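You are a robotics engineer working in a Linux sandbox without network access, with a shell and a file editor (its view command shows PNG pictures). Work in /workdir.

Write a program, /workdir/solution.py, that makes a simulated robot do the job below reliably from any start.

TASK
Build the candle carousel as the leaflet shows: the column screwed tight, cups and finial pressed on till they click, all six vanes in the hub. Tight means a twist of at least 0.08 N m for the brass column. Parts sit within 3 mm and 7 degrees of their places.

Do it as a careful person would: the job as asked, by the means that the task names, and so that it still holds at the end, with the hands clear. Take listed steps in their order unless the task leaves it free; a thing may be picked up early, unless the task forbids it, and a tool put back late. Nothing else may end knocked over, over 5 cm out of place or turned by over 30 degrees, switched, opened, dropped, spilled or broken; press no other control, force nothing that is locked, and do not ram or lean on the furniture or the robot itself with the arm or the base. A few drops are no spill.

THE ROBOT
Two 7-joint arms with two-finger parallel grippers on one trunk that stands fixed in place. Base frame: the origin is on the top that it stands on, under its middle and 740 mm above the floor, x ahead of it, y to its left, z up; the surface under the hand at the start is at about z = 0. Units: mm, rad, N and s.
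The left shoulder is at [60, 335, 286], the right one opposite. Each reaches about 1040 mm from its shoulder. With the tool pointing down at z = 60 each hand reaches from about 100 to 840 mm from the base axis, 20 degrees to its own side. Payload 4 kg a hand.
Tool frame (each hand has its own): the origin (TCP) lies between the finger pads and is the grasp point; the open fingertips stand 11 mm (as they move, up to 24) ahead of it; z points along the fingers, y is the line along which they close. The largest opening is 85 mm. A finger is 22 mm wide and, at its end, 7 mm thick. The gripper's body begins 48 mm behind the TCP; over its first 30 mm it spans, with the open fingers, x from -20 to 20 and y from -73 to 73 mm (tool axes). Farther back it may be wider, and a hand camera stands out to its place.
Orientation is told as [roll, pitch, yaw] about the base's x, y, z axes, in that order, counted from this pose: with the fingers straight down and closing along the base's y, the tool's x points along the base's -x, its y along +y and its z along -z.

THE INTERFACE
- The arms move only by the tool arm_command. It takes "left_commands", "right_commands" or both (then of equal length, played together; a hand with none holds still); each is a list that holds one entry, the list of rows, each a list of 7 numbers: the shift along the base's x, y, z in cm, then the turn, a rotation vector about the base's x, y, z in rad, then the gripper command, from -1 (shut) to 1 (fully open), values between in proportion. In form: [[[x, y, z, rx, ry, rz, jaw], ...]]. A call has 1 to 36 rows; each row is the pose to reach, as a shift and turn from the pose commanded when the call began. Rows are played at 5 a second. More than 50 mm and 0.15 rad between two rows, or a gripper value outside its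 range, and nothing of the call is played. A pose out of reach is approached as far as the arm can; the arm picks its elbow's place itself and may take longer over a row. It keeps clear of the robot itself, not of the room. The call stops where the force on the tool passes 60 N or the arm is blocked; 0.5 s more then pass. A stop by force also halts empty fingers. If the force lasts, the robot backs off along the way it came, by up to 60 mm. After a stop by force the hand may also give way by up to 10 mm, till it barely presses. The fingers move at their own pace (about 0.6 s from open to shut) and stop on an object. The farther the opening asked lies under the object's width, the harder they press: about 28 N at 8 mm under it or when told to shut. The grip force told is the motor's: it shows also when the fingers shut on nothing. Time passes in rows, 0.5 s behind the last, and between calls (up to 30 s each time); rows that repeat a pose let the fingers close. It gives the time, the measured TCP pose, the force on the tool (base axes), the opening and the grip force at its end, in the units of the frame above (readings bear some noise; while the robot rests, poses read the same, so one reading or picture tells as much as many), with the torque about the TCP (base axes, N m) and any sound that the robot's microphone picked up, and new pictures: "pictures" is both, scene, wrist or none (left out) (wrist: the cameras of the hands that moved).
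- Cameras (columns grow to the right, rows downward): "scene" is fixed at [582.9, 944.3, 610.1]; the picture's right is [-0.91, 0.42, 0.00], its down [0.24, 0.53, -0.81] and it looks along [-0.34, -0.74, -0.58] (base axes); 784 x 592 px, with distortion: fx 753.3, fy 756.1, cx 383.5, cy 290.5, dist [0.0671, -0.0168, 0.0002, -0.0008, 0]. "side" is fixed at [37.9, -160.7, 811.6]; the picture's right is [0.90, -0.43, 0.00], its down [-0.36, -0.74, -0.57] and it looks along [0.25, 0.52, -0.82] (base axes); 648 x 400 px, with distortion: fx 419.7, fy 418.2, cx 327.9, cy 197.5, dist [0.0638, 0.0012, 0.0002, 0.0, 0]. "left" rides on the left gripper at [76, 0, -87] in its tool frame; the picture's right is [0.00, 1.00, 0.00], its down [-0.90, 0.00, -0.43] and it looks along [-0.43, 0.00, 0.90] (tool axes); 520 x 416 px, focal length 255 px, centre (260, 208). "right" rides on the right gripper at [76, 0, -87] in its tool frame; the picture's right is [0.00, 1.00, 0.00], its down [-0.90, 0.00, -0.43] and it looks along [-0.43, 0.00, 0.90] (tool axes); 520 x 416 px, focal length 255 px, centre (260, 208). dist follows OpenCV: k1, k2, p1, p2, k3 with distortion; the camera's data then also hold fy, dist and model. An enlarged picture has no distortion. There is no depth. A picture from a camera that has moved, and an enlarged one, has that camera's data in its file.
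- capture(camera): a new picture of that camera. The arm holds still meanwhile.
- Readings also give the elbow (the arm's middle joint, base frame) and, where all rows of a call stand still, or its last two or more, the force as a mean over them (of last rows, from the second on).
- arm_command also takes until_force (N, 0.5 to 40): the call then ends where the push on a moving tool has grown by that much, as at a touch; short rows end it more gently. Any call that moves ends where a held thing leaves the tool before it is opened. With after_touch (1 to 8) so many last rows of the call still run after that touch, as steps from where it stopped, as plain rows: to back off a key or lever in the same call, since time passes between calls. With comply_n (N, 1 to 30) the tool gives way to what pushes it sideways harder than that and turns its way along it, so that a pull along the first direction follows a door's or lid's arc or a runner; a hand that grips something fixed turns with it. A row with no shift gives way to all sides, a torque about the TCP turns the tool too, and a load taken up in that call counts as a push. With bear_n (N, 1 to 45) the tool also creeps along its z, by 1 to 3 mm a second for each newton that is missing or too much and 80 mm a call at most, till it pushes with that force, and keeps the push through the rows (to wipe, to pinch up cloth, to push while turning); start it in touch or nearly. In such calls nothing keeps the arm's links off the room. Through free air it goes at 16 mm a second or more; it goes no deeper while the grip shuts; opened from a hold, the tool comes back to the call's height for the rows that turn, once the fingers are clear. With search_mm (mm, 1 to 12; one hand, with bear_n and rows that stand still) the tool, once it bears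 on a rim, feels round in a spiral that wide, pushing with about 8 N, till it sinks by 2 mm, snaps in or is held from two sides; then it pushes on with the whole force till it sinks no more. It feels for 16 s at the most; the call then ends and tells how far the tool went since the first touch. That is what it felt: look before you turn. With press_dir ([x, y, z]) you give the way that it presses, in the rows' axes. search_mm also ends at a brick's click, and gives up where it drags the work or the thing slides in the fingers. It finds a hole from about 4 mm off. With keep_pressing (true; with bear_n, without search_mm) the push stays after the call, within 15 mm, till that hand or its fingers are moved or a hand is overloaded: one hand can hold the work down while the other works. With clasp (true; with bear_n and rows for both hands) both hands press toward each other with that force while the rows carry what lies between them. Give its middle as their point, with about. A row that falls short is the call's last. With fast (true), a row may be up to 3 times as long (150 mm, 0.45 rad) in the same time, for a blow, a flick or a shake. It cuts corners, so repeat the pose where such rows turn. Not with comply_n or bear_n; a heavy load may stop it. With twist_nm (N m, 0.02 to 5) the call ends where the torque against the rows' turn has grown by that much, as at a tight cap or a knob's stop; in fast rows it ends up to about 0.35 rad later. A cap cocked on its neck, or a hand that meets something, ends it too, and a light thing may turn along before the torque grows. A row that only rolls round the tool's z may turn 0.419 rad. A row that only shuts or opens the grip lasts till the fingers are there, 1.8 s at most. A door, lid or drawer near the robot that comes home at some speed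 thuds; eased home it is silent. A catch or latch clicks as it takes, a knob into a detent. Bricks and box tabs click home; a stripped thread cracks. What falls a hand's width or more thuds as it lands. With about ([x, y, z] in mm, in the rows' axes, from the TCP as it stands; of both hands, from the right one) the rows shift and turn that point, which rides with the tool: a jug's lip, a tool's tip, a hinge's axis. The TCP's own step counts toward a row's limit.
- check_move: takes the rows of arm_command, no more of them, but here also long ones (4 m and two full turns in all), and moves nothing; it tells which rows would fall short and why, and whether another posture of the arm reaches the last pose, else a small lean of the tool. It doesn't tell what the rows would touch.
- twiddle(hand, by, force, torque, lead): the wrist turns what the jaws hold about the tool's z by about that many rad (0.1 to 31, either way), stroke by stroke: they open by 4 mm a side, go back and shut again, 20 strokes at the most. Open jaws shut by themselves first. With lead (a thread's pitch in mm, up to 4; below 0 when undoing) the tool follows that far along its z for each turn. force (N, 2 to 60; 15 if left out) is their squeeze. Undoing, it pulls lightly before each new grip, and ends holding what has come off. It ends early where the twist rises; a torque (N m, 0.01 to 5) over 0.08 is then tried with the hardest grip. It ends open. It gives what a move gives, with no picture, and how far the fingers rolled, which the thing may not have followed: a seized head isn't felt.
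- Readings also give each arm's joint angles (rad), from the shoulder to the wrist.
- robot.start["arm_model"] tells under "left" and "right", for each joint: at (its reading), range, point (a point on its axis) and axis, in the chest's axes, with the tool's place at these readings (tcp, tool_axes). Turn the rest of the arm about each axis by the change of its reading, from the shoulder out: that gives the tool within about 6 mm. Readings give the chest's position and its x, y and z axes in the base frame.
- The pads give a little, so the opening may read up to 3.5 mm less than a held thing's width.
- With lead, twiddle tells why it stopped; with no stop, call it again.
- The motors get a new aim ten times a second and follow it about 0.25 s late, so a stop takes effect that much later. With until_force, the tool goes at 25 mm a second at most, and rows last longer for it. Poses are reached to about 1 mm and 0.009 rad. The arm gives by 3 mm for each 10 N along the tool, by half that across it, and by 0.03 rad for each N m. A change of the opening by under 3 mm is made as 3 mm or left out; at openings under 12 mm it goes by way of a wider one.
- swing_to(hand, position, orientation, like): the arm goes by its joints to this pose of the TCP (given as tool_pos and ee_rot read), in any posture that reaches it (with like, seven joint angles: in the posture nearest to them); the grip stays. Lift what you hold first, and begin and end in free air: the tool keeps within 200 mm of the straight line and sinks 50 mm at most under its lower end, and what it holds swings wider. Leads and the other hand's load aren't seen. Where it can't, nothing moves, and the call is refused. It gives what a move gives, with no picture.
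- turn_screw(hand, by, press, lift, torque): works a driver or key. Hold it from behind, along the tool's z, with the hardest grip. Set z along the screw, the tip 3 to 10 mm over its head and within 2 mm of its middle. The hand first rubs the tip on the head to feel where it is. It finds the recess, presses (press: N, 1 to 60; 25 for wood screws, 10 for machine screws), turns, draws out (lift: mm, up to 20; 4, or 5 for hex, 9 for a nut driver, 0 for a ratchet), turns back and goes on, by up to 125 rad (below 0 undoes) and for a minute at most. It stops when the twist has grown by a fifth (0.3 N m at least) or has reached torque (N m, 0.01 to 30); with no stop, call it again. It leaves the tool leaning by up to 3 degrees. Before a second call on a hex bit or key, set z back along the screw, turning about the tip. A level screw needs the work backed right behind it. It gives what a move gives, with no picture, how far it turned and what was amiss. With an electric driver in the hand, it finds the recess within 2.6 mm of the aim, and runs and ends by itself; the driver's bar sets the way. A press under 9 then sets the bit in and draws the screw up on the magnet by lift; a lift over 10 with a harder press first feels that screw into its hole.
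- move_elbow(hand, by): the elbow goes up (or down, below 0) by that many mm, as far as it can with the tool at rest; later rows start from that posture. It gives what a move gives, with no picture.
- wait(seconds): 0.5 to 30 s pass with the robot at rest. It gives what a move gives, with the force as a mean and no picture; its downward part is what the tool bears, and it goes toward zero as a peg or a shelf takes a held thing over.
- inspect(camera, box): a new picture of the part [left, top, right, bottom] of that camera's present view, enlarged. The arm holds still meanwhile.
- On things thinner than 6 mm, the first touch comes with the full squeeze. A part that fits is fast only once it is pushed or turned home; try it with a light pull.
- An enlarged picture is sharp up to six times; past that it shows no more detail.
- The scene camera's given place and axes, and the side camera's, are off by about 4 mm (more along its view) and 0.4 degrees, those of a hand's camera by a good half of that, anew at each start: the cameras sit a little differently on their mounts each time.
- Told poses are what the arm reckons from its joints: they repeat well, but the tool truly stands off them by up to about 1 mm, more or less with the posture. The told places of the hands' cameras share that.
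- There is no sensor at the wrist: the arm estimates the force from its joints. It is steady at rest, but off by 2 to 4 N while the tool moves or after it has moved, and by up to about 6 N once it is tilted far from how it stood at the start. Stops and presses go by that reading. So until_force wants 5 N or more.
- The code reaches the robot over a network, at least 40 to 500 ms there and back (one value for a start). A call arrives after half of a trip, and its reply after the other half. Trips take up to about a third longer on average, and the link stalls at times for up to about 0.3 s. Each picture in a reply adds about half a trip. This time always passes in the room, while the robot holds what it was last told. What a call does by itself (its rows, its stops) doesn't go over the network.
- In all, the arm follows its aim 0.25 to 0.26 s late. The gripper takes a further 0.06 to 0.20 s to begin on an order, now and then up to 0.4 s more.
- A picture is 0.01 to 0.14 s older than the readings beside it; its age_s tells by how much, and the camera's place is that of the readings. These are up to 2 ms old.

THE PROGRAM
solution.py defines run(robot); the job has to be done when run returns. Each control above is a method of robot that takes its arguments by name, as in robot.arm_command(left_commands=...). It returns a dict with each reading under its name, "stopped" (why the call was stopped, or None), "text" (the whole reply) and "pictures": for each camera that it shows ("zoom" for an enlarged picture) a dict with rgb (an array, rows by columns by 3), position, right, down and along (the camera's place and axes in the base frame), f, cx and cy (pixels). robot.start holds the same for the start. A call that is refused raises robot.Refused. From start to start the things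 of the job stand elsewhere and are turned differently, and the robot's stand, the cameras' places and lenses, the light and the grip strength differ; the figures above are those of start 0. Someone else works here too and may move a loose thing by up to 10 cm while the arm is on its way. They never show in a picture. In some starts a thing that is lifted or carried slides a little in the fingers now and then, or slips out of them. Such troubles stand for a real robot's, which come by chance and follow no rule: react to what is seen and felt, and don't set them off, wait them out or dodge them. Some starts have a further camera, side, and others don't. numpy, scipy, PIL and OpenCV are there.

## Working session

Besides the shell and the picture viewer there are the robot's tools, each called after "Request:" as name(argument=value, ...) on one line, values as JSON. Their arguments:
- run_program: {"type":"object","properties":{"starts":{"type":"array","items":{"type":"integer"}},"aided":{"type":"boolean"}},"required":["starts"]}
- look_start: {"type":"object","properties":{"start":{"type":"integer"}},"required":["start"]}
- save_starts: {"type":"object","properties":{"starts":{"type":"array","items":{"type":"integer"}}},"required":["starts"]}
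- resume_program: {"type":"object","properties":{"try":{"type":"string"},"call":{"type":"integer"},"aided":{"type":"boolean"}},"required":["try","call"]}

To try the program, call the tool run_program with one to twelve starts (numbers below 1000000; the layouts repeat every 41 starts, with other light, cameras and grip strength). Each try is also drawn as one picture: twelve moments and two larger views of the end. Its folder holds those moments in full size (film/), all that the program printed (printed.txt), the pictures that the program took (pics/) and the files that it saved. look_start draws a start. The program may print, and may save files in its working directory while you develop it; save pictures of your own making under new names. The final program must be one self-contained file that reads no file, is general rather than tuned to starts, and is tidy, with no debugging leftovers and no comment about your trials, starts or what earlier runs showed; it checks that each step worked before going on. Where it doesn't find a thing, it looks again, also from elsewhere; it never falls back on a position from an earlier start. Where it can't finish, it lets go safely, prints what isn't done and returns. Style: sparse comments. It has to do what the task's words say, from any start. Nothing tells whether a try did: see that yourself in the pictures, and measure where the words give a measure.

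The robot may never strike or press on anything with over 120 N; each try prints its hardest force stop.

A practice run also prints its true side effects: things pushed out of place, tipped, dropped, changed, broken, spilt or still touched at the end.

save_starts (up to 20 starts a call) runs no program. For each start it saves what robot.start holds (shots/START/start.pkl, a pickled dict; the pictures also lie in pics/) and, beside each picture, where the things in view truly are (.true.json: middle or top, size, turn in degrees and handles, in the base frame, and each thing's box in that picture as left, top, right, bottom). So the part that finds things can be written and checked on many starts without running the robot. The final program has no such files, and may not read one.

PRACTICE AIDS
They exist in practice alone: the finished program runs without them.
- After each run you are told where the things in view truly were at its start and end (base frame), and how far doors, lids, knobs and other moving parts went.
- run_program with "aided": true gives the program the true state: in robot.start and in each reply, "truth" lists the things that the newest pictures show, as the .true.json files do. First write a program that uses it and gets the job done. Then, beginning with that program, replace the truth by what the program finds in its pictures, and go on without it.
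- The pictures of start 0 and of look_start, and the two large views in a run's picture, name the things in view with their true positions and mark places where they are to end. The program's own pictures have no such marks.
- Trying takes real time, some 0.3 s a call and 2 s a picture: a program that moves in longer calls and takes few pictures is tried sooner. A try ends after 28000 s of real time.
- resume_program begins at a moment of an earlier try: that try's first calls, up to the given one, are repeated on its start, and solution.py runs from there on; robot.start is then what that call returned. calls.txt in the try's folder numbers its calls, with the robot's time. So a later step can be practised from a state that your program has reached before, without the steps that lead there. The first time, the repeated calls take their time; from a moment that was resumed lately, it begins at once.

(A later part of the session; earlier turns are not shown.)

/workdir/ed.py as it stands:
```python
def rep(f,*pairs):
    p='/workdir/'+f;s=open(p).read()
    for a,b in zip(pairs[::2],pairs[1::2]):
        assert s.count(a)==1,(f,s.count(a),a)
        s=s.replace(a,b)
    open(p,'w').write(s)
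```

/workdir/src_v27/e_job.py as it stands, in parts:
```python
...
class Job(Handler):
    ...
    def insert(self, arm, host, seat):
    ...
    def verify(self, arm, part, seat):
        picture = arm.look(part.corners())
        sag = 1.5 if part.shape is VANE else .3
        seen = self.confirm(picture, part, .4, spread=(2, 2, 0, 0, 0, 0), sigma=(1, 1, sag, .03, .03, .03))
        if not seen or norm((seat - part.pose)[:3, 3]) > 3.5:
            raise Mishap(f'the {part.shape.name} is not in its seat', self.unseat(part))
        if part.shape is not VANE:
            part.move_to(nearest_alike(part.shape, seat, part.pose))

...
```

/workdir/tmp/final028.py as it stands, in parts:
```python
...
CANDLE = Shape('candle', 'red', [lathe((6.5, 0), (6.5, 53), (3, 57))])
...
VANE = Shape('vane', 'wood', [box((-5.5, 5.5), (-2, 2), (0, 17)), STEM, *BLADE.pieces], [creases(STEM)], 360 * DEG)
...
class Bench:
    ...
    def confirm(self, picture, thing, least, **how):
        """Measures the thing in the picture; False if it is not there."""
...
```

```bash
cd /workdir; cat src/d_bench.py
```

```text
# ---------------------------------------------------------------- what is on the table

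COUNTS = {BASE: 1, COLUMN: 1, CUP: 3, CANDLE: 3, HUB: 1, FINIAL: 1, VANE: 6}
RACKED = {CANDLE: shift(z=5), VANE: shift(z=8) @ turn(y=2 * DEG)}

VIEWS = {'left': [(290, 450, 360, -45, -12), (375, 535, 360, -45, -12), (330, 470, 330, -135, 0),
                  (480, 480, 330, -60, 0), (400, 400, 350, -225, 0), (330, 280, 340, -135, 0)],
         'right': [(170, 110, 280, -135, 0), (120, 110, 240, -45, 0), (250, 160, 330, -225, 0)]}
PARKING = {'left': tool_pose((350, 600, 340), -45 * DEG), 'right': tool_pose((190, -110, 360), -90 * DEG)}


class Bench:
    """Keeps track of the things on the table and moves the hands among them."""

    def __init__(self, robot):
        self.left, self.right = self.arms = Arm(robot, 'left'), Arm(robot, 'right')
        self.fixtures = [Thing(PEDESTAL, shift(*arm.shoulder[:2])) for arm in self.arms]
        self.loose, self.doubtful, self.racks, self.leaflet, self.ground = [], [], [], None, None
        self.base, self.hint, self.chance = Thing(BASE, np.eye(4)), None, np.random.default_rng(0)

    def things(self, but=()):
        known = [member for thing in self.loose for member in thing.family()]
        return [t for t in known + self.racks + self.fixtures + [self.leaflet] if t and t not in but]

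    def other(self, arm):
        return self.right if arm is self.left else self.left

    def missing(self, shape):
        known = self.loose + self.base.family()[1:] + self.left.held() + self.right.held()
        return COUNTS[shape] - sum(thing.shape is shape for thing in known)

    def screens(self, thing):
        """What may hide parts of the thing."""
        foot = thing.pose[:3, 3]
        racked = thing.shape in RACKED and tilt(thing.pose) < .1 and 2 < foot[2] < 12
        near = [t for t in self.things(but=[thing]) if norm(t.middle - thing.middle) < 200]
        return near + ([rack(thing.shape, foot, foot + thing.pose[:3, 1] / 100)] if racked else [])

    # ------------------------------------------------------------ moving

    def room(self, but=(), extra=()):
        """A function that tells how far some bodies stay from everything else."""
        points = np.vstack([t.skin() for t in self.things([self.leaflet, *but]) + self.doubtful + list(extra)])

        def clearance(*bodies):
            gaps = [body.gap(points) for body in bodies]
            if self.leaflet:
                # Behind the leaflet there may be a wall.
                gaps += [self.leaflet.gap(body.skin()) - 4 for body in bodies]
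                gaps += [apply(inv(self.leaflet.pose), body.corners())[:, 0].min() - EASEL.low[0] for body in bodies]
            return min(gaps)
        return clearance

    def room_beside(self, arm, but=()):
        return self.room(but, [Thing(hand(round(arm.opening)), arm.pose), *arm.held()])

    def route(self, arm, goal, opening, then=(), but=()):
        """The corners of the shortest way to the goal that is clear and in reach, or None."""
        other = self.other(arm)
        if goal is not PARKING[arm.side] and not other.staying:
            self.park(other)
        clearance = self.room_beside(other, but)

        def gap(pose, width=opening, slide=0):
            if not arm.reaches(pose, np.pi):
                return -99
            bodies = arm.limbs(pose, width) + arm.held(pose) + (arm.held(shift(z=-slide) @ pose) if slide else [])
            return min(clearance(*bodies), *(body.bottom() + 7 for body in bodies))

        def exits(pose, width, most=9):
            least, found = min(most, gap(pose, width) - 2), [(0, pose)]
            inward = unit(1.2 * UP - unit(arm.wrist(pose) * (1, 1, 0)))
            for way in [UP] + [-pose[:3, 2]] * int(slant(pose) > .1) + [inward] * int(norm(arm.wrist(pose)) > 480):
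                steps = ((far, shift(*far * way) @ pose) for far in (12, 25, 38, 55, 75, 95, 120, 145, 170, 200, 230))
                found += list(takewhile(lambda step: gap(step[1], width) > least, steps))[::2]
            found = [step for step in found if min(gap(step[1]), gap(step[1], width)) > 9]
            if self.hint is None or not found:
                return found
            return [step for step in found if step[1][2, 3] >= min(225, max(s[1][2, 3] for s in found))]

        if gap(goal) < -2:
            return None
        starts = exits(arm.pose, arm.opening) or exits(arm.pose, arm.opening, -2)
        pairs = sorted(product(starts, exits(goal, opening)), key=lambda pair: pair[0][0] + pair[1][0])
        # Where it can be, a load goes high enough to slide down in the fingers.
        for slide in (15, 0) if arm.load else (0,):
            clear = ([a, b, goal] for (_, a), (_, b) in pairs
                     if all(gap(p, slide=slide) > 9 for p in arm.way(a, b, 15, .15)))
            for corners in islice(clear, 0, 99 if goal is PARKING[arm.side] else 24, 3):
                if arm.allows(*corners, *then):
                    return corners

    def travel(self, arm, goal, opening=None):
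        width = arm.opening if opening is None else opening
        corners = self.route(arm, goal, width)
        if not corners:
            self.park(arm, afresh=True)
            corners = self.route(arm, goal, width)
        if not corners:
            raise Mishap(f'the {arm.side} hand has no clear way')
        if opening not in (None, arm.asked):
            arm.move(corners.pop(0))
            arm.grip(opening)
        arm.move(*corners)
        arm.raise_elbow()
        if 1.5 < arm.error(goal) < 40:
            arm.move(goal)
        if arm.error(goal) > 8:
            raise Mishap(f'the {arm.side} hand fell short')

    def escape(self, arm):
        """The corners of the roomiest way back, aside and up."""
        clearance, ways = self.room_beside(self.other(arm)), []
        for back, aside in product((20, 70, 120), [*ring(90, 70, 8), *ring(180, 110, 8)]):
            first = arm.pose @ shift(z=-back)
            second = shift(*aside * (1, 1, first[2, 3] < 300)) @ first
            ways.append([first, second, shift(z=max(0, 380 - second[2, 3])) @ second])

        def cost(way):
            poses = [p for a, b in zip([arm.pose, *way], way) for p in arm.way(a, b, 20)]
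            gaps = np.array([clearance(*arm.limbs(p, arm.opening), *arm.held(p)) for p in poses])
            beyond = sum(not arm.reaches(p, np.pi) for p in poses)
            return norm(np.minimum(gaps - 15, 0)) + 5 * beyond + apart(way[-1], PARKING[arm.side]) / 50
        return min(ways, key=cost)

    def parked(self, arm):
        return arm.error(PARKING[arm.side]) < 30

    def park(self, arm, afresh=False):
        """Takes the arm out of the way; where no straight way will do, by its joints and high up."""
        goal = PARKING[arm.side]
        if self.parked(arm) and not afresh:
            return
        arm.raise_elbow()
        corners = self.route(arm, goal, arm.opening)
        if not corners:
            arm.move(*self.escape(arm))
            corners = self.route(arm, goal, arm.opening)
        if corners:
            arm.move(*corners)
        if arm.pose[2, 3] > 300 and (not corners or abs(np.subtract(arm.joints, arm.home)).max() > 1):
            arm.swing(goal)
        if not self.parked(arm):
            raise Mishap(f'the {arm.side} hand has no clear way')
        arm.raise_elbow()

    # ------------------------------------------------------------ looking

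    def rounds(self, *arms):
        return [(arm, tool_pose((x, y, z), yaw * DEG, lean * DEG))
                for arm in arms for x, y, z, yaw, lean in VIEWS[arm.side]]

    def views_of(self, point):
        """Arms and poses that look at a place from four sides."""
        for side in np.array([135, -45, 45, -135]) * DEG:
            pose = shift(*point[:2]) @ turn(z=side) @ tool_pose((45, 0, 255), np.pi)
            for arm in sorted(self.arms, key=self.parked):
                if not arm.load and arm.mark(pose, 85, self.room(), 0, 0) > 8 and self.route(arm, pose, 85):
                    yield arm, pose
                    break

    def view(self, arm, pose):
        self.travel(arm, pose, None if arm.load else 85)
        if not arm.calibrated and not arm.load:
            arm.calibrate()
        return arm.look()

    def survey(self):
        """Finds the leaflet, the parts and the stretch of table that they stand on."""
        for arm in self.arms:
            arm.move(shift(z=max(0, 360 - arm.pose[2, 3])) @ arm.pose)
        for arm in reversed(self.arms):
            arm.move(PARKING[arm.side])
            arm.raise_elbow()
            arm.home = arm.joints
        pictures = []
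        for arm, pose in self.rounds(self.left):
            pictures.append(self.view(arm, pose))
            self.leaflet = find_leaflet(pictures) if len(pictures) > 1 else None
            if self.leaflet:
                break
        shapes = [shape for shape in COUNTS if shape is not VANE]
        self.take_in(self.left, pictures[-1], shapes)
        self.search(shapes, self.rounds(self.left, self.right))
        self.search([VANE], self.rounds(self.right, self.left))
        if len(self.loose) < 5:
            raise Mishap('the parts are not in sight')
        self.ground = ConvexHull([thing.middle[:2] for thing in self.loose]).equations

    def search(self, shapes, views):
        """Goes through the views till all parts of these shapes are known."""
        views = iter(views)
        while any(map(self.missing, shapes)) and (view := next(views, None)):
            picture = self.view(*view)
            self.take_in(view[0], picture, shapes)
            if self.hint is not None:
                self.find_strays(view[0], picture, [shape for shape in shapes if shape is not BASE])

    def take_in(self, arm, picture, shapes):
        """Forgets what is no longer in its place, and adds the missing parts that stand upright in the picture."""
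        for thing in list(self.loose):
            others = self.screens(thing)
            if picture.shows(thing.skin(), others).mean() > .6 and fill(picture, thing, others) < .1:
                self.loose.remove(thing)
        hidden = picture.silhouette(picture.cover + self.things()).astype(np.float32)
        found, closeups = [], []
        for shape in filter(self.missing, shapes):
            rest = RACKED.get(shape, np.eye(4))
            visible = shape.above(20 - rest[2, 3]) if shape in RACKED else shape
            sighted = sightings(picture, visible, rest, (shape is VANE) * 2 * np.pi, hidden)
            found += [(score, Thing(shape, thing.pose)) for score, thing in sighted[:self.missing(shape) * 2 + 4]]
        for _, thing in sorted(found, key=lambda f: -f[0]):
            skin = thing.skin()
            if not self.missing(thing.shape) or any(t.gap(skin) < -1 for t in self.things(but=self.racks)):
                continue
            if thing.shape in RACKED and self.hint is not None and all(r.gap(skin) > 0 for r in self.racks):
                continue
            if picture.shows(skin).mean() > .6:
                closeup = next((c for c in closeups if (abs(c.project(skin) / c.extent - .5) < .48).all()
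                                and c.scale(thing.middle) * thing.shape.size > 35), None)
                if closeup is None:
                    closeups.append(closeup := arm.look(skin, 25))
                self.add(closeup, thing)

    def add(self, picture, thing):
        if thing.shape is BASE:
            self.base.move_to(shift(*thing.pose[:2, 3]) @ turn(z=bearing(self.base.pose[:3, 0])))
            thing = self.base
        least = .45 if self.hint is None or thing is self.base else .55
        if not self.confirm(picture, thing, least, spread=(7, 7, 0, 0, 0, .25 if thing.shape is VANE else np.pi)):
            return
        if thing is self.base:
            turns = [Thing(thing.whole().shape, thing.pose @ turn(z=k * BASE.period)) for k in range(3)]
            thing.move_to(max(turns, key=lambda t: agreement(picture, t) + .04 * (t is turns[0])).pose)
        if fill(picture, thing, self.screens(thing)) > .15:
            for other in self.loose:
                if thing.shape in RACKED and other.shape is thing.shape and apart(thing.pose, other.pose) < 70:
                    self.racks.append(rack(thing.shape, other.pose[:3, 3], thing.pose[:3, 3]))
            self.loose.append(thing)

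    def stations(self, arm, point):
        """Two more poses to look at a point from, roughly square to each other from where the hand is."""
        around, clearance = point + ring(25, 0, 8), self.room()

        def merit(offset):
            pose = shift(*offset) @ arm.pose
            return arm.picture(arm.lens, pose).shows(around, self.things()).sum() - norm(pose[:3, 3] - point) / 300

        offsets = [offset for offset in sorted(ring(100, 0, 12), key=merit, reverse=True)
                   if arm.mark(shift(*offset) @ arm.pose, 85, clearance, 0, 0) > 8]
        square = [offset for offset in offsets if abs(unit(offset) @ unit(offsets[0])) < .6]
        return [pose for pose in (shift(*offset) @ arm.pose for offset in offsets[:1] + square[:1]) if arm.allows(pose)]

    def find_strays(self, arm, picture, shapes):
        """Measures, from three sides, what has the colour of a missing part and lies anyhow."""
        spots = [(shape, pixel, picture.at_height(pixel, 10))
                 for shape in filter(self.missing, shapes) for pixel in patches(picture, shape, self.things())]
        spots = sorted(spots, key=lambda spot: norm(spot[2][:2] - self.hint[:2]))[:3]
        stations = self.stations(arm, spots[0][2]) if spots else []
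        if not stations:
            return

        def closeup(shape, point):
            return arm.look([point], 1.5 * shape.size + 10)

        firsts = [closeup(shape, point) for shape, _, point in spots]
        second, leads = self.view(arm, stations[0]), []
        for (shape, pixel, _), first in zip(spots, firsts):
            if again := patches(second, shape, self.things()):
                points, miss = triangulate(picture, [pixel], second, again)
                miss[abs(points[:, 2] - 100) > 125] = 99
                if miss.min() < shape.size / 2:
                    middle = points[miss.argmin()]
                    leads.append((shape, middle, [first, closeup(shape, middle)]))
        if leads and stations[1:]:
            self.travel(arm, stations[1])
        for shape, middle, pictures in leads:
            if self.missing(shape):
                pictures += [closeup(shape, middle) for _ in stations[1:]]
                thing, agrees = free_fit(pictures, shape, middle, self.things())
                if agrees > .42 and all(norm(t.middle - thing.middle) > 6 for t in self.things()):
                    self.adopt(thing, np.mean([picture.eye for picture in pictures], 0))

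    def adopt(self, thing, eye):
        """Notes a stray part, set exactly on the table, a rack or the base if it nearly is."""
        resting = norm(to_rest(thing)) * thing.shape.size < 4
        settled, ray = nudge(thing, [0, 0, 0, *to_rest(thing) * resting]), thing.middle - eye
        thing.doubt = 1
        supports = [t for t in [self.base, *self.racks] if t.gap(thing.skin()) < 5]
        for level in 0, *(t.shape.pieces[0][:, 2].max() for t in supports):
            if abs(settled.bottom() - level) < 4.5:
                thing = nudge(settled, [*ray * (level - settled.bottom()) / ray[2], 0, 0, 0])
                thing.doubt = .2 if resting else .6
        self.loose.append(thing)

    def confirm(self, picture, thing, least, **how):
        """Measures the thing in the picture; False if it is not there."""
        model, others = thing, self.screens(thing)
        if thing is self.base:
            model, others = thing.whole(), [t for t in others if t not in thing.family(but=HUB)]
        pose, agrees = measure(picture, model, others, **how)
        if agrees > least:
            thing.move_to(pose)
        return agrees > least

    def check(self, arm, thing, picture=None):
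        """Measures a thing from close by."""
        picture = picture or arm.look(thing.corners())
        wobble = .05 * (1 if thing.shape is HUB and thing not in self.loose else thing.doubt)
        spin = np.pi if thing.shape is HUB and tilt(thing.pose) < .12 else .1
        if not self.confirm(picture, thing, .27 if thing is self.base else .38, spread=(5, 5, 0, 0, 0, spin),
                            sigma=(5, 5, 2.5 * thing.doubt, wobble, wobble, .2)):
            lost = thing if thing in self.loose else self.base
            self.loose.remove(lost)
            self.doubtful += lost.family()
            raise Mishap(f'the {thing.shape.name} is not where it was', thing.middle)
```

```bash
cd /workdir; sed -n 380,505p src/e_job.py
```

```text
    def hand_over(self, giver, goals, hosts):
        """Passes the vane to the other hand, which takes it as the hub needs it; tells the goal chosen."""
        taker = self.other(giver)
        giver.staying = True
        try:
            for _ in range(3):
                self.park(taker)
                relative, choice = self.meet(giver, goals, hosts)
                self.measure_between(giver, taker)
                vane = giver.held()[0]
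                free = any(np.allclose(relative, other) for other, _, _ in second_grasps(giver.load, giver.opening))
                if free and norm(taker.wrist(backed(vane.pose @ relative, vane)) - taker.wrist(taker.pose)) < 45:
                    self.close_in(taker, vane, vane.pose @ relative)
                    self.seize(taker, vane, 5)
                    self.let_go(giver)
                    return choice
        finally:
            giver.staying = False
        raise Mishap('the hands could not pass the vane on')


# ---------------------------------------------------------------- the job

# what takes a part, where, how deep, and where the part waits while the camera lines it up
Fit = namedtuple('Fit', 'host seats entry lookout')
LEAFLET = {COLUMN: Fit(BASE, [shift(z=24)], 6, (0, 0, 25)),
           CUP: Fit(BASE, [socket @ shift(z=1) for socket in SOCKETS], 4, (0, 0, 45)),
           CANDLE: Fit(CUP, [shift(z=8)], 16, (0, 0, 35)),
           HUB: Fit(COLUMN, [shift(z=119.5)], 21.5, (28, 0, 14)),
           FINIAL: Fit(HUB, [shift(z=28)], 7, (0, 0, 30)),
           VANE: Fit(HUB, SLOTS, 17, (0, 32, 25))}

PATIENCE, TIME_LIMIT = 18, 2400

TURNING_HAND = Shape('hand', None, [lathe((25, 24), (42, -20), (72, -60)), lathe((100, -80), (100, -175), (55, -330))])


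class Job(Handler):
    def __init__(self, robot):
        super().__init__(robot)
        self.robot, self.fast, self.target = robot, [], None

    def build(self):
        best = setbacks = 0
        while setbacks < PATIENCE and max(arm.clock for arm in self.arms) < TIME_LIMIT:
            try:
                if not self.advance():
                    break
            except (Mishap, self.robot.Refused) as trouble:
                print(trouble)
                near = getattr(trouble, 'near', None)
                self.hint = self.hint if near is None else near
                setbacks += 4 * ('not in sight' in str(trouble))
            progress = len(self.base.family()) + len(self.fast)
            best, setbacks = (progress, 0) if progress > best else (best, setbacks + 1)
        self.withdraw()
        undone = list(self.left_to_do())
        print('not done: ' + ', '.join(undone) if undone else 'the carousel is built')

    def advance(self):
        """Takes the leaflet's next step; False when there is none."""
        if self.ground is None:
            self.survey()
        for arm in self.arms:
            if arm.wound_up():
                self.park(arm, afresh=True)
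        if self.hint is not None:
            self.search([BASE], chain(self.views_of(self.hint), self.rounds(*self.arms)))
            if self.base in self.loose and any(part.shape is VANE for part in self.base.family()):
                self.look_over()
            self.search(COUNTS, chain(self.views_of(self.hint), self.rounds(*self.arms)))
            self.hint = None
        if self.base not in self.loose:
            raise Mishap('the base is not in sight', self.base.middle)
        self.doubtful = []
        for arm in self.arms:
            if arm.load and (not self.target or arm.misses > 2):
                self.target = None
                self.put_aside(arm)
                return True
        for shape in LEAFLET:
            if self.slack(shape):
                (self.tighten if shape is COLUMN else self.press)(self.slack(shape)[0])
                return True
            if self.free_seats(shape):
                self.install(shape)
                return True
        self.look_over()
        return self.hint is not None

    def withdraw(self):
        for arm in self.arms:
            try:
                if arm.load:
                    self.put_aside(arm)
                self.park(arm)
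            except (Mishap, self.robot.Refused) as trouble:
                print(trouble)

    def free_seats(self, shape):
        fit = LEAFLET[shape]
        return [(host, seat) for host in self.base.family() if host.shape is fit.host for seat in fit.seats
                if all(norm((host.pose @ seat - part.pose)[:3, 3]) > 9 for part in host.fitted)]

    def slack(self, shape):
        return [part for part in self.base.family()
                if part.shape is shape and shape in (COLUMN, CUP, FINIAL) and part not in self.fast]

    def left_to_do(self):
        for shape in LEAFLET:
            short = COUNTS[shape] - sum(part.shape is shape for part in self.base.family())
            if short:
                yield f'{short} x {shape.name} not fitted'
            if self.slack(shape):
                yield f'{shape.name} not made fast'

    def adopt(self, thing, eye):
        axis = [(0, 0, 24.5), (30, 0, 24.5)] if thing.shape is VANE else [(0, 0, 0), (0, 0, 25)]
        for host, seat in self.free_seats(thing.shape):
            goal = nearest_alike(thing.shape, host.pose @ seat, thing.pose)
            if (abs(apply(goal, axis) - apply(thing.pose, axis)) < (4, 4, 7)).all():
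                host.fitted.append(Thing(thing.shape, goal))
                return
        super().adopt(thing, eye)
```

```bash
cd /workdir; ls runs/030 runs/031 | head -40; grep -il shove runs/03[01]/*/printed.txt; grep -i -c shove runs/03[01]/*/printed.txt
```

```text
ls: cannot access 'runs/030': No such file or directory
ls: cannot access 'runs/031': No such file or directory
grep: runs/03[01]/*/printed.txt: No such file or directory
grep: runs/03[01]/*/printed.txt: No such file or directory
```

```bash
cd /workdir; grep -n "def mark" -A22 src/c_arm.py; grep -n "def feel" -A16 src/c_arm.py
```

```text
99:    def mark(self, tool, opening, clearance, back=40, lift=20):
100-        """Rates a pose of the hand by the room round it and behind it; below 0 it is of no use."""
101-        poses = [tool, tool @ shift(z=-back)]
102-        if not all(map(self.reaches, (*poses, shift(z=lift) @ tool))) or Thing(hand(round(opening)), tool).bottom() < 1:
103-            return -99
104-        room = min(clearance(*self.limbs(p, opening)) for p in poses[:1 + bool(back)])
105-        return min(room, 12) - 1 - abs(self.roll(tool)) / 3
106-
107-    def strain(self, pose):
108-        """How far the arm is from the middle of its ranges."""
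109-        bend, side = self.bend(pose)
110-        return norm([self.roll(pose) / 2.5, (norm(self.wrist(pose)) - 490) / 200, bend - .9, side / 1.6]) ** 2
111-
112-    def way(self, a, b, step=40, angle=.13):
113-        """Poses from a to b; the hand turns the way round that its last joint allows."""
114-        (lean_a, yaw_a), (lean_b, yaw_b) = lean_and_yaw(a), lean_and_yaw(b)
115-        yaw = wrap(yaw_b - yaw_a)
116-        if abs(yaw) > .2:
117-            yaw = self.roll(b) - self.roll(a) + wrap(bearing(self.wrist(b)) - bearing(self.wrist(a)))
118-        move, lean = b[:3, 3] - a[:3, 3], lean_b - lean_a
119-        count = int(max(norm(move) / step, (abs(yaw) + norm(lean)) / angle)) + 1
120-        return [shift(*a[:3, 3] + t * move) @ turn(*lean_a + t * lean) @ turn(z=yaw_a + t * yaw) @ FINGERS_DOWN
121-                for t in np.arange(1, count + 1) / count]
195:    def feel(self, goal, force, step=4):
196-        """Goes to the goal unless it touches something first."""
197-        return bool(self.play([*self.way(self.pose, goal, step), goal], until_force=force))
198-
199-    def grip(self, opening):
200-        self.asked = opening
201-        if opening:
202-            self.load = None
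203-        self.play([self.pose])
204-
205-    def picture(self, data, pose):
206-        picture = Picture(data, pose @ self.mount)
207-        picture.cover = [Thing(fingers(round(self.opening)), pose), *self.held(pose)]
208-        return picture
209-
210-    def look(self, points=None, margin=8):
211-        """A picture of the hand's camera, enlarged round the points."""
```

```bash
cd /workdir; ls; ls -d */ | head -30; find . -maxdepth 3 -name "printed.txt" | tail -5; find / -maxdepth 4 -type d -name "031*" 2>/dev/null | head
```

```text
build.py
dev.py
e1.py
e2.py
e3.py
e4.py
e5.py
ed.py
fake.py
geo.py
hook.py
lib0.py
mont.py
pics
replay.py
runs
shots
solution.py
src
src_v17
src_v20
src_v21
src_v22
src_v23
src_v24
src_v25
src_v26
src_v27
start0
t1.py
t10.py
t11.py
t2.py
t3.py
t4.py
t5.py
t6.py
t7.py
t8.py
t9.py
t_all.py
t_base.py
t_c.py
t_e.py
t_f.py
t_g.py
t_hand.py
t_l2.py
t_load.py
t_log.py
t_m.py
t_r.py
t_rim.py
t_s.py
t_s2.py
t_shapes.py
t_v.py
t_v2.py
tmp
pics/
runs/
shots/
src/
src_v17/
src_v20/
src_v21/
src_v22/
src_v23/
src_v24/
src_v25/
src_v26/
src_v27/
start0/
tmp/
./runs/022_start22/printed.txt
./runs/024_start107/printed.txt
./runs/021_start4/printed.txt
./runs/026_start300/printed.txt
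./runs/026_start301/printed.txt
/workdir/runs/031_start435
/workdir/runs/031_start432
/workdir/runs/031_start437
/workdir/runs/031_start431
/workdir/runs/031_start433
/workdir/runs/031_start425
/workdir/runs/031_start430
/workdir/runs/031_start424
/workdir/runs/031_start429
/workdir/runs/031_start434
```

```bash
cd /workdir; for d in runs/030_* runs/031_*; do n=$(grep -c '"until_force": 9\|until_force=9\|until_force.: 9' $d/calls.txt); echo "$d shoves=$n $(tail -n 30 $d/printed.txt | grep -c 'is built')"; done; head -c 600 runs/031_start433/calls.txt; grep -i "shove\|push" runs/031_start433/printed.txt | head
```

```text
runs/030_start412 shoves=0 1
runs/030_start413 shoves=0 1
runs/030_start414 shoves=0 1
runs/030_start415 shoves=0 1
runs/030_start416 shoves=0 0
runs/030_start417 shoves=0 1
runs/030_start418 shoves=0 1
runs/030_start419 shoves=0 1
runs/030_start420 shoves=0 1
runs/030_start421 shoves=0 0
runs/030_start422 shoves=0 1
runs/030_start423 shoves=0 1
runs/031_start424 shoves=0 1
runs/031_start425 shoves=0 1
runs/031_start428 shoves=0 1
runs/031_start429 shoves=0 1
runs/031_start430 shoves=0 1
runs/031_start431 shoves=0 1
runs/031_start432 shoves=0 1
runs/031_start433 shoves=0 0
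runs/031_start434 shoves=0 1
runs/031_start435 shoves=0 1
runs/031_start436 shoves=0 1
runs/031_start437 shoves=0 1
1 1.4 s arm_command
2 2.8 s arm_command
3 6.2 s arm_command
4 8.4 s arm_command
5 8.5 s check_move
6 10.3 s arm_command
7 10.4 s inspect
8 10.7 s capture
9 10.8 s check_move
10 12.4 s arm_command
11 13.4 s arm_command
12 13.5 s capture
13 15.5 s inspect
14 15.8 s inspect
15 16.2 s inspect
16 16.4 s inspect
17 16.6 s inspect
18 16.8 s inspect
19 17.2 s check_move
20 18.4 s arm_command
21 18.6 s check_move
22 20.8 s arm_command
23 20.9 s inspect
24 21.1 s capture
25 23.0 s inspect
26 23.3 s inspect
27 23.7 s inspect
28 24.0 s inspect
29 24.4 s inspect
30 24.7 s inspect
31 25.2 s check_move
32 27
```

```bash
cd /workdir; grep -v "^ *$" runs/031_start425/printed.txt | cut -c1-170 | grep -n -i "mishap\|could\|no hand\|not \|built\|drop\|push" | head -40; echo; tail -n 12 runs/031_start425/printed.txt | cut -c1-200; ls runs/031_start425
```

```text
2:no hand can take the candle
3:no hand can take the candle
4:no hand can take the candle
5:no hand can take the candle
6:no hand can take the candle
7:no hand can take the candle
8:no hand can take the candle
9:no hand can take the candle
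10:no hand can take the candle
11:no hand can take the candle
12:no hand can take the candle
13:no hand can take the candle
17:the carousel is built

no hand can take the candle
no hand can take the candle
no hand can take the candle
no hand can take the candle
no hand can take the candle
no hand can take the candle
no hand can take the candle
no hand can take the candle
the finial slipped out of the fingers
the vane slipped out of the fingers
the right hand fell short
the carousel is built
calls.txt
film
film.png
fits.pkl
log.txt
pics
printed.txt
record.pkl
solution.py
```

```bash
cd /workdir; head -c 1500 runs/031_start425/log.txt; echo; grep -n "shove" runs/031_start425/log.txt | cut -c1-220 | head -60
```

```text
[0 0s] -- advance cpu 0
[4 8s]   view left [290. 450. 360.]
[8 10s]   view left [375. 535. 360.]
[12 12s]   confirm base 0.66 at [299.7 276.2  15. ] err [-0.3 -1.8 -0. ] tilt 0.0/0 yaw -42/-132.0
[13 12s]   confirm hub 0.65 at [277.7 480.5  17.5] err [-1.3 -0.5 -0.5] tilt 0.0/0 yaw -27/-147.0
[14 12s]   confirm cup 0.83 at [391.3 439.5  12. ] err [-0.7 -0.5  0. ] tilt 0.0/0 yaw -0/-155.0
[14 12s]   confirm finial 0.80 at [306.1 541.9  16. ] err [-0.9 -1.1  0. ] tilt 0.0/0 yaw -0/-158.0
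[15 12s]   confirm cup 0.81 at [231.6 389.6  12. ] err [-0.4 -1.4 -0. ] tilt 0.0/0 yaw -0/-154.0
[16 12s]   confirm cup 0.78 at [429.9 306.6  12. ] err [-0.1 -1.4  0. ] tilt 0.0/0 yaw -0/-152.0
[17 12s]   confirm candle 0.58 at [522.2 389.2  36. ] err [-0.8  0.2 -0. ] tilt 0.0/0 yaw 0/-135.0
[17 12s]   confirm candle 0.58 at [585.4 453.   36. ] err [-1.6 -0.  -0. ] tilt 0.0/0 yaw 0/-135.0
[17 12s]   confirm candle 0.60 at [553.8 421.1  36. ] err [-1.2  0.1 -0. ] tilt 0.0/0 yaw 0/-135.0
[17 12s]   confirm column 0.58 at [452.1 387.2  70.5] err [ 0.1 -0.8 -0.5] tilt 0.0/0 yaw -0/-118.0
[17 12s]   view right [170. 110. 280.]
[24 19s]   confirm vane 0.68 at [ 11.9 138.2  24.1] err [-0.1  1.2  0.1] tilt 2.0/2 yaw -45/-45.0
[25 19s]   confirm vane 0.71 at [127.9  20.5  24.1] err [-0.1  0.5  0.1] tilt 2.0/2 yaw -45/-45.0
[26 19s]   confirm vane 0.77 at [206.3  97.9  24.1] err [ 0.3 -0.1  0.1] tilt 2.0/2 yaw -45/-45.0
[26 19s]   confirm vane 0.72 at [167.1  59.2  24.1] err [0.1 0.2 0.1] tilt 2.0/2 yaw 
```

```bash
cd /workdir; awk -F'[[ ]' '$2>=300 && $2<=540' runs/031_start425/log.txt | grep -v "view \|advance" | cut -c1-170 | head -70
```

```text
[305 502s]   confirm base 0.81 at [330. 248.  15.] err [-0. -0.  0.] tilt 0.0/0 yaw -22/-112.0
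[306 502s]   load candle 0.67 moved [-0.9 -0.3  0.1] at [322.4 303.9 104.6] err [ 0.4 -0.1 -0.4] tilt 1.5/0 yaw -61/164.0 op 13.0
[306 502s]   confirm cup 0.85 at [322.2 304.1  27. ] err [0.2 1.1 0. ] tilt 0.0/0 yaw -122/84.0
[310 510s]   feel off [-0.2 -0.3  0.5]
[313 512s]   confirm candle 0.85 at [323.  303.3  54.2] err [-0.   0.3  0.2] tilt 0.3/0 yaw -61/164.0
[313 512s] RELAY candle  
[313 512s] SHOVE candle
[320 531s]   feel off [1.  0.9 0.3]
[321 534s]   feel off [ 0.3 -0.4  0.3]
[338 548s]   STRAY candle 0.61 bottom 0.5 up [-1. -0.  0.] at [455.8 257.3   7.3] err [-0.2 -0.7  1.3] tilt 89.3/90 yaw -13/148.0
[338 548s] RELAY candle  
[338 548s] SHOVE candle
[343 565s]   move_elbow left [311.0, 478.0, 590.1]
[345 567s]   move_elbow left [328.0, 503.0, 560.9]
[346 571s]   feel off [0.6 0.2 0.3]
[347 574s]   feel off [-0.3 -0.5 -0.5]
[364 588s]   STRAY candle 0.62 bottom 1.4 up [ 0.9 -0.4 -0. ] at [446.9 243.9   8.3] err [-2.1 -2.1  2.3] tilt 91.2/90 yaw -40/137.0
[364 588s] RELAY candle  
[364 588s] SHOVE candle
[370 605s]   move_elbow left [228.0, 468.0, 645.9]
[372 608s]   move_elbow left [297.0, 520.1, 577.9]
[373 612s]   feel off [ 0.4  0.3 -0.2]
[374 615s]   feel off [-0.   0.6  1.3]
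[393 629s]   STRAY candle 0.54 bottom 1.6 up [-0.6  0.8 -0. ] at [432.8 227.1   9.1] err [-2.2 -1.9  3.1] tilt 92.7/90 yaw 139/138.0
[393 629s] RELAY candle  
[393 629s] SHOVE candle
[399 646s]   move_elbow left [287.9, 446.0, 620.0]
[400 650s]   feel off [-0.4  0.3  0.2]
[401 652s]   feel off [0.8 0.7 1.9]
[418 664s]   STRAY candle 0.64 bottom -0.3 up [-0.8 -0.6 -0. ] at [418.  215.1   6.9] err [ 0.  -0.9  0.9] tilt 91.8/90 yaw -53/130.0
[418 664s] RELAY candle  
[418 664s] SHOVE candle
[423 678s]   move_elbow left [310.0, 419.0, 612.8]
[424 682s]   feel off [-0.3 -0.  -0.2]
[425 685s]   feel off [-0.1 -0.2  0.7]
[442 697s]   STRAY candle 0.61 bottom -0.8 up [ 1.  -0.1 -0. ] at [402.9 199.3   6.3] err [-0.1 -0.7  0.3] tilt 91.6/90 yaw -32/131.0
[442 697s] RELAY candle  
[442 697s] SHOVE candle
[442 697s] MISHAP no hand can take the candle
[442 697s] RELAY candle  
[442 697s] SHOVE candle
[442 697s] MISHAP no hand can take the candle
[442 697s] RELAY candle  
[442 697s] SHOVE candle
[442 697s] MISHAP no hand can take the candle
[442 697s] RELAY candle  
[442 697s] SHOVE candle
[442 697s] MISHAP no hand can take the candle
[442 697s] RELAY candle  
[442 697s] SHOVE candle
[442 697s] MISHAP no hand can take the candle
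[442 697s] RELAY candle  
[442 697s] SHOVE candle
[442 697s] MISHAP no hand can take the candle
[442 697s] RELAY candle  
[442 697s] SHOVE candle
[442 697s] MISHAP no hand can take the candle
[442 697s] RELAY candle  
[442 697s] SHOVE candle
[442 697s] MISHAP no hand can take the candle
[442 697s] RELAY candle  
[442 697s] SHOVE candle
[442 697s] MISHAP no hand can take the candle
[442 697s] RELAY candle  
[442 697s] SHOVE candle
[442 697s] MISHAP no hand can take the candle
[442 697s] RELAY candle  
[442 697s] SHOVE candle
[442 697s] MISHAP no hand can take the candle
[442 697s] RELAY candle  
```

```bash
cd /workdir; cat > /tmp/e.py <<'EOF'
import sys
sys.path.insert(0,'/workdir')
from ed import rep
rep('src/e_job.py', """        sag = 1.5 if part.shape is VANE else .3
        seen = self.confirm(picture, part, .4, spread""", """        sag, least = 1.5 if part.shape is VANE else .3, .65 if part.shape is CANDLE else .4
        seen = self.confirm(picture, part, least, spread""")
EOF
python /tmp/e.py; python build.py final; awk 'length>120' solution.py | head; python -m pyflakes solution.py 2>&1 | head; python - <<'EOF'
import re,ast
s=open('/workdir/solution.py').read()
ast.parse(s)
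names=set(re.findall(r'^\s*(?:def|class) (\w+)',s,re.M))|set(re.findall(r'^([A-Z_]{3,}) =',s,re.M))
print([n for n in names if len(re.findall(r'\b'+n+r'\b',s))<2])
print(len(s.splitlines()), 'truth' in s, '_DROPS' in s, 'open(' in s)
EOF
diff tmp/final028.py solution.py | grep -c '^[<>]'; cp solution.py tmp/final032.py; rm -rf src_v28; cp -r src src_v28; timeout 120 python t_f.py 3 2>&1 | tail -5
```

```text
1959 lines
python3.13: No module named pyflakes
['run']
1959 False False False
105
3 the carousel is built lco0 lba0 lcu10 lcu10 lcu10 lca0 lca0 lca0 lhu0 lfi0 rva22 rva2 rva2 rva2 rva2 rva2 [320. 248.] 16s
```

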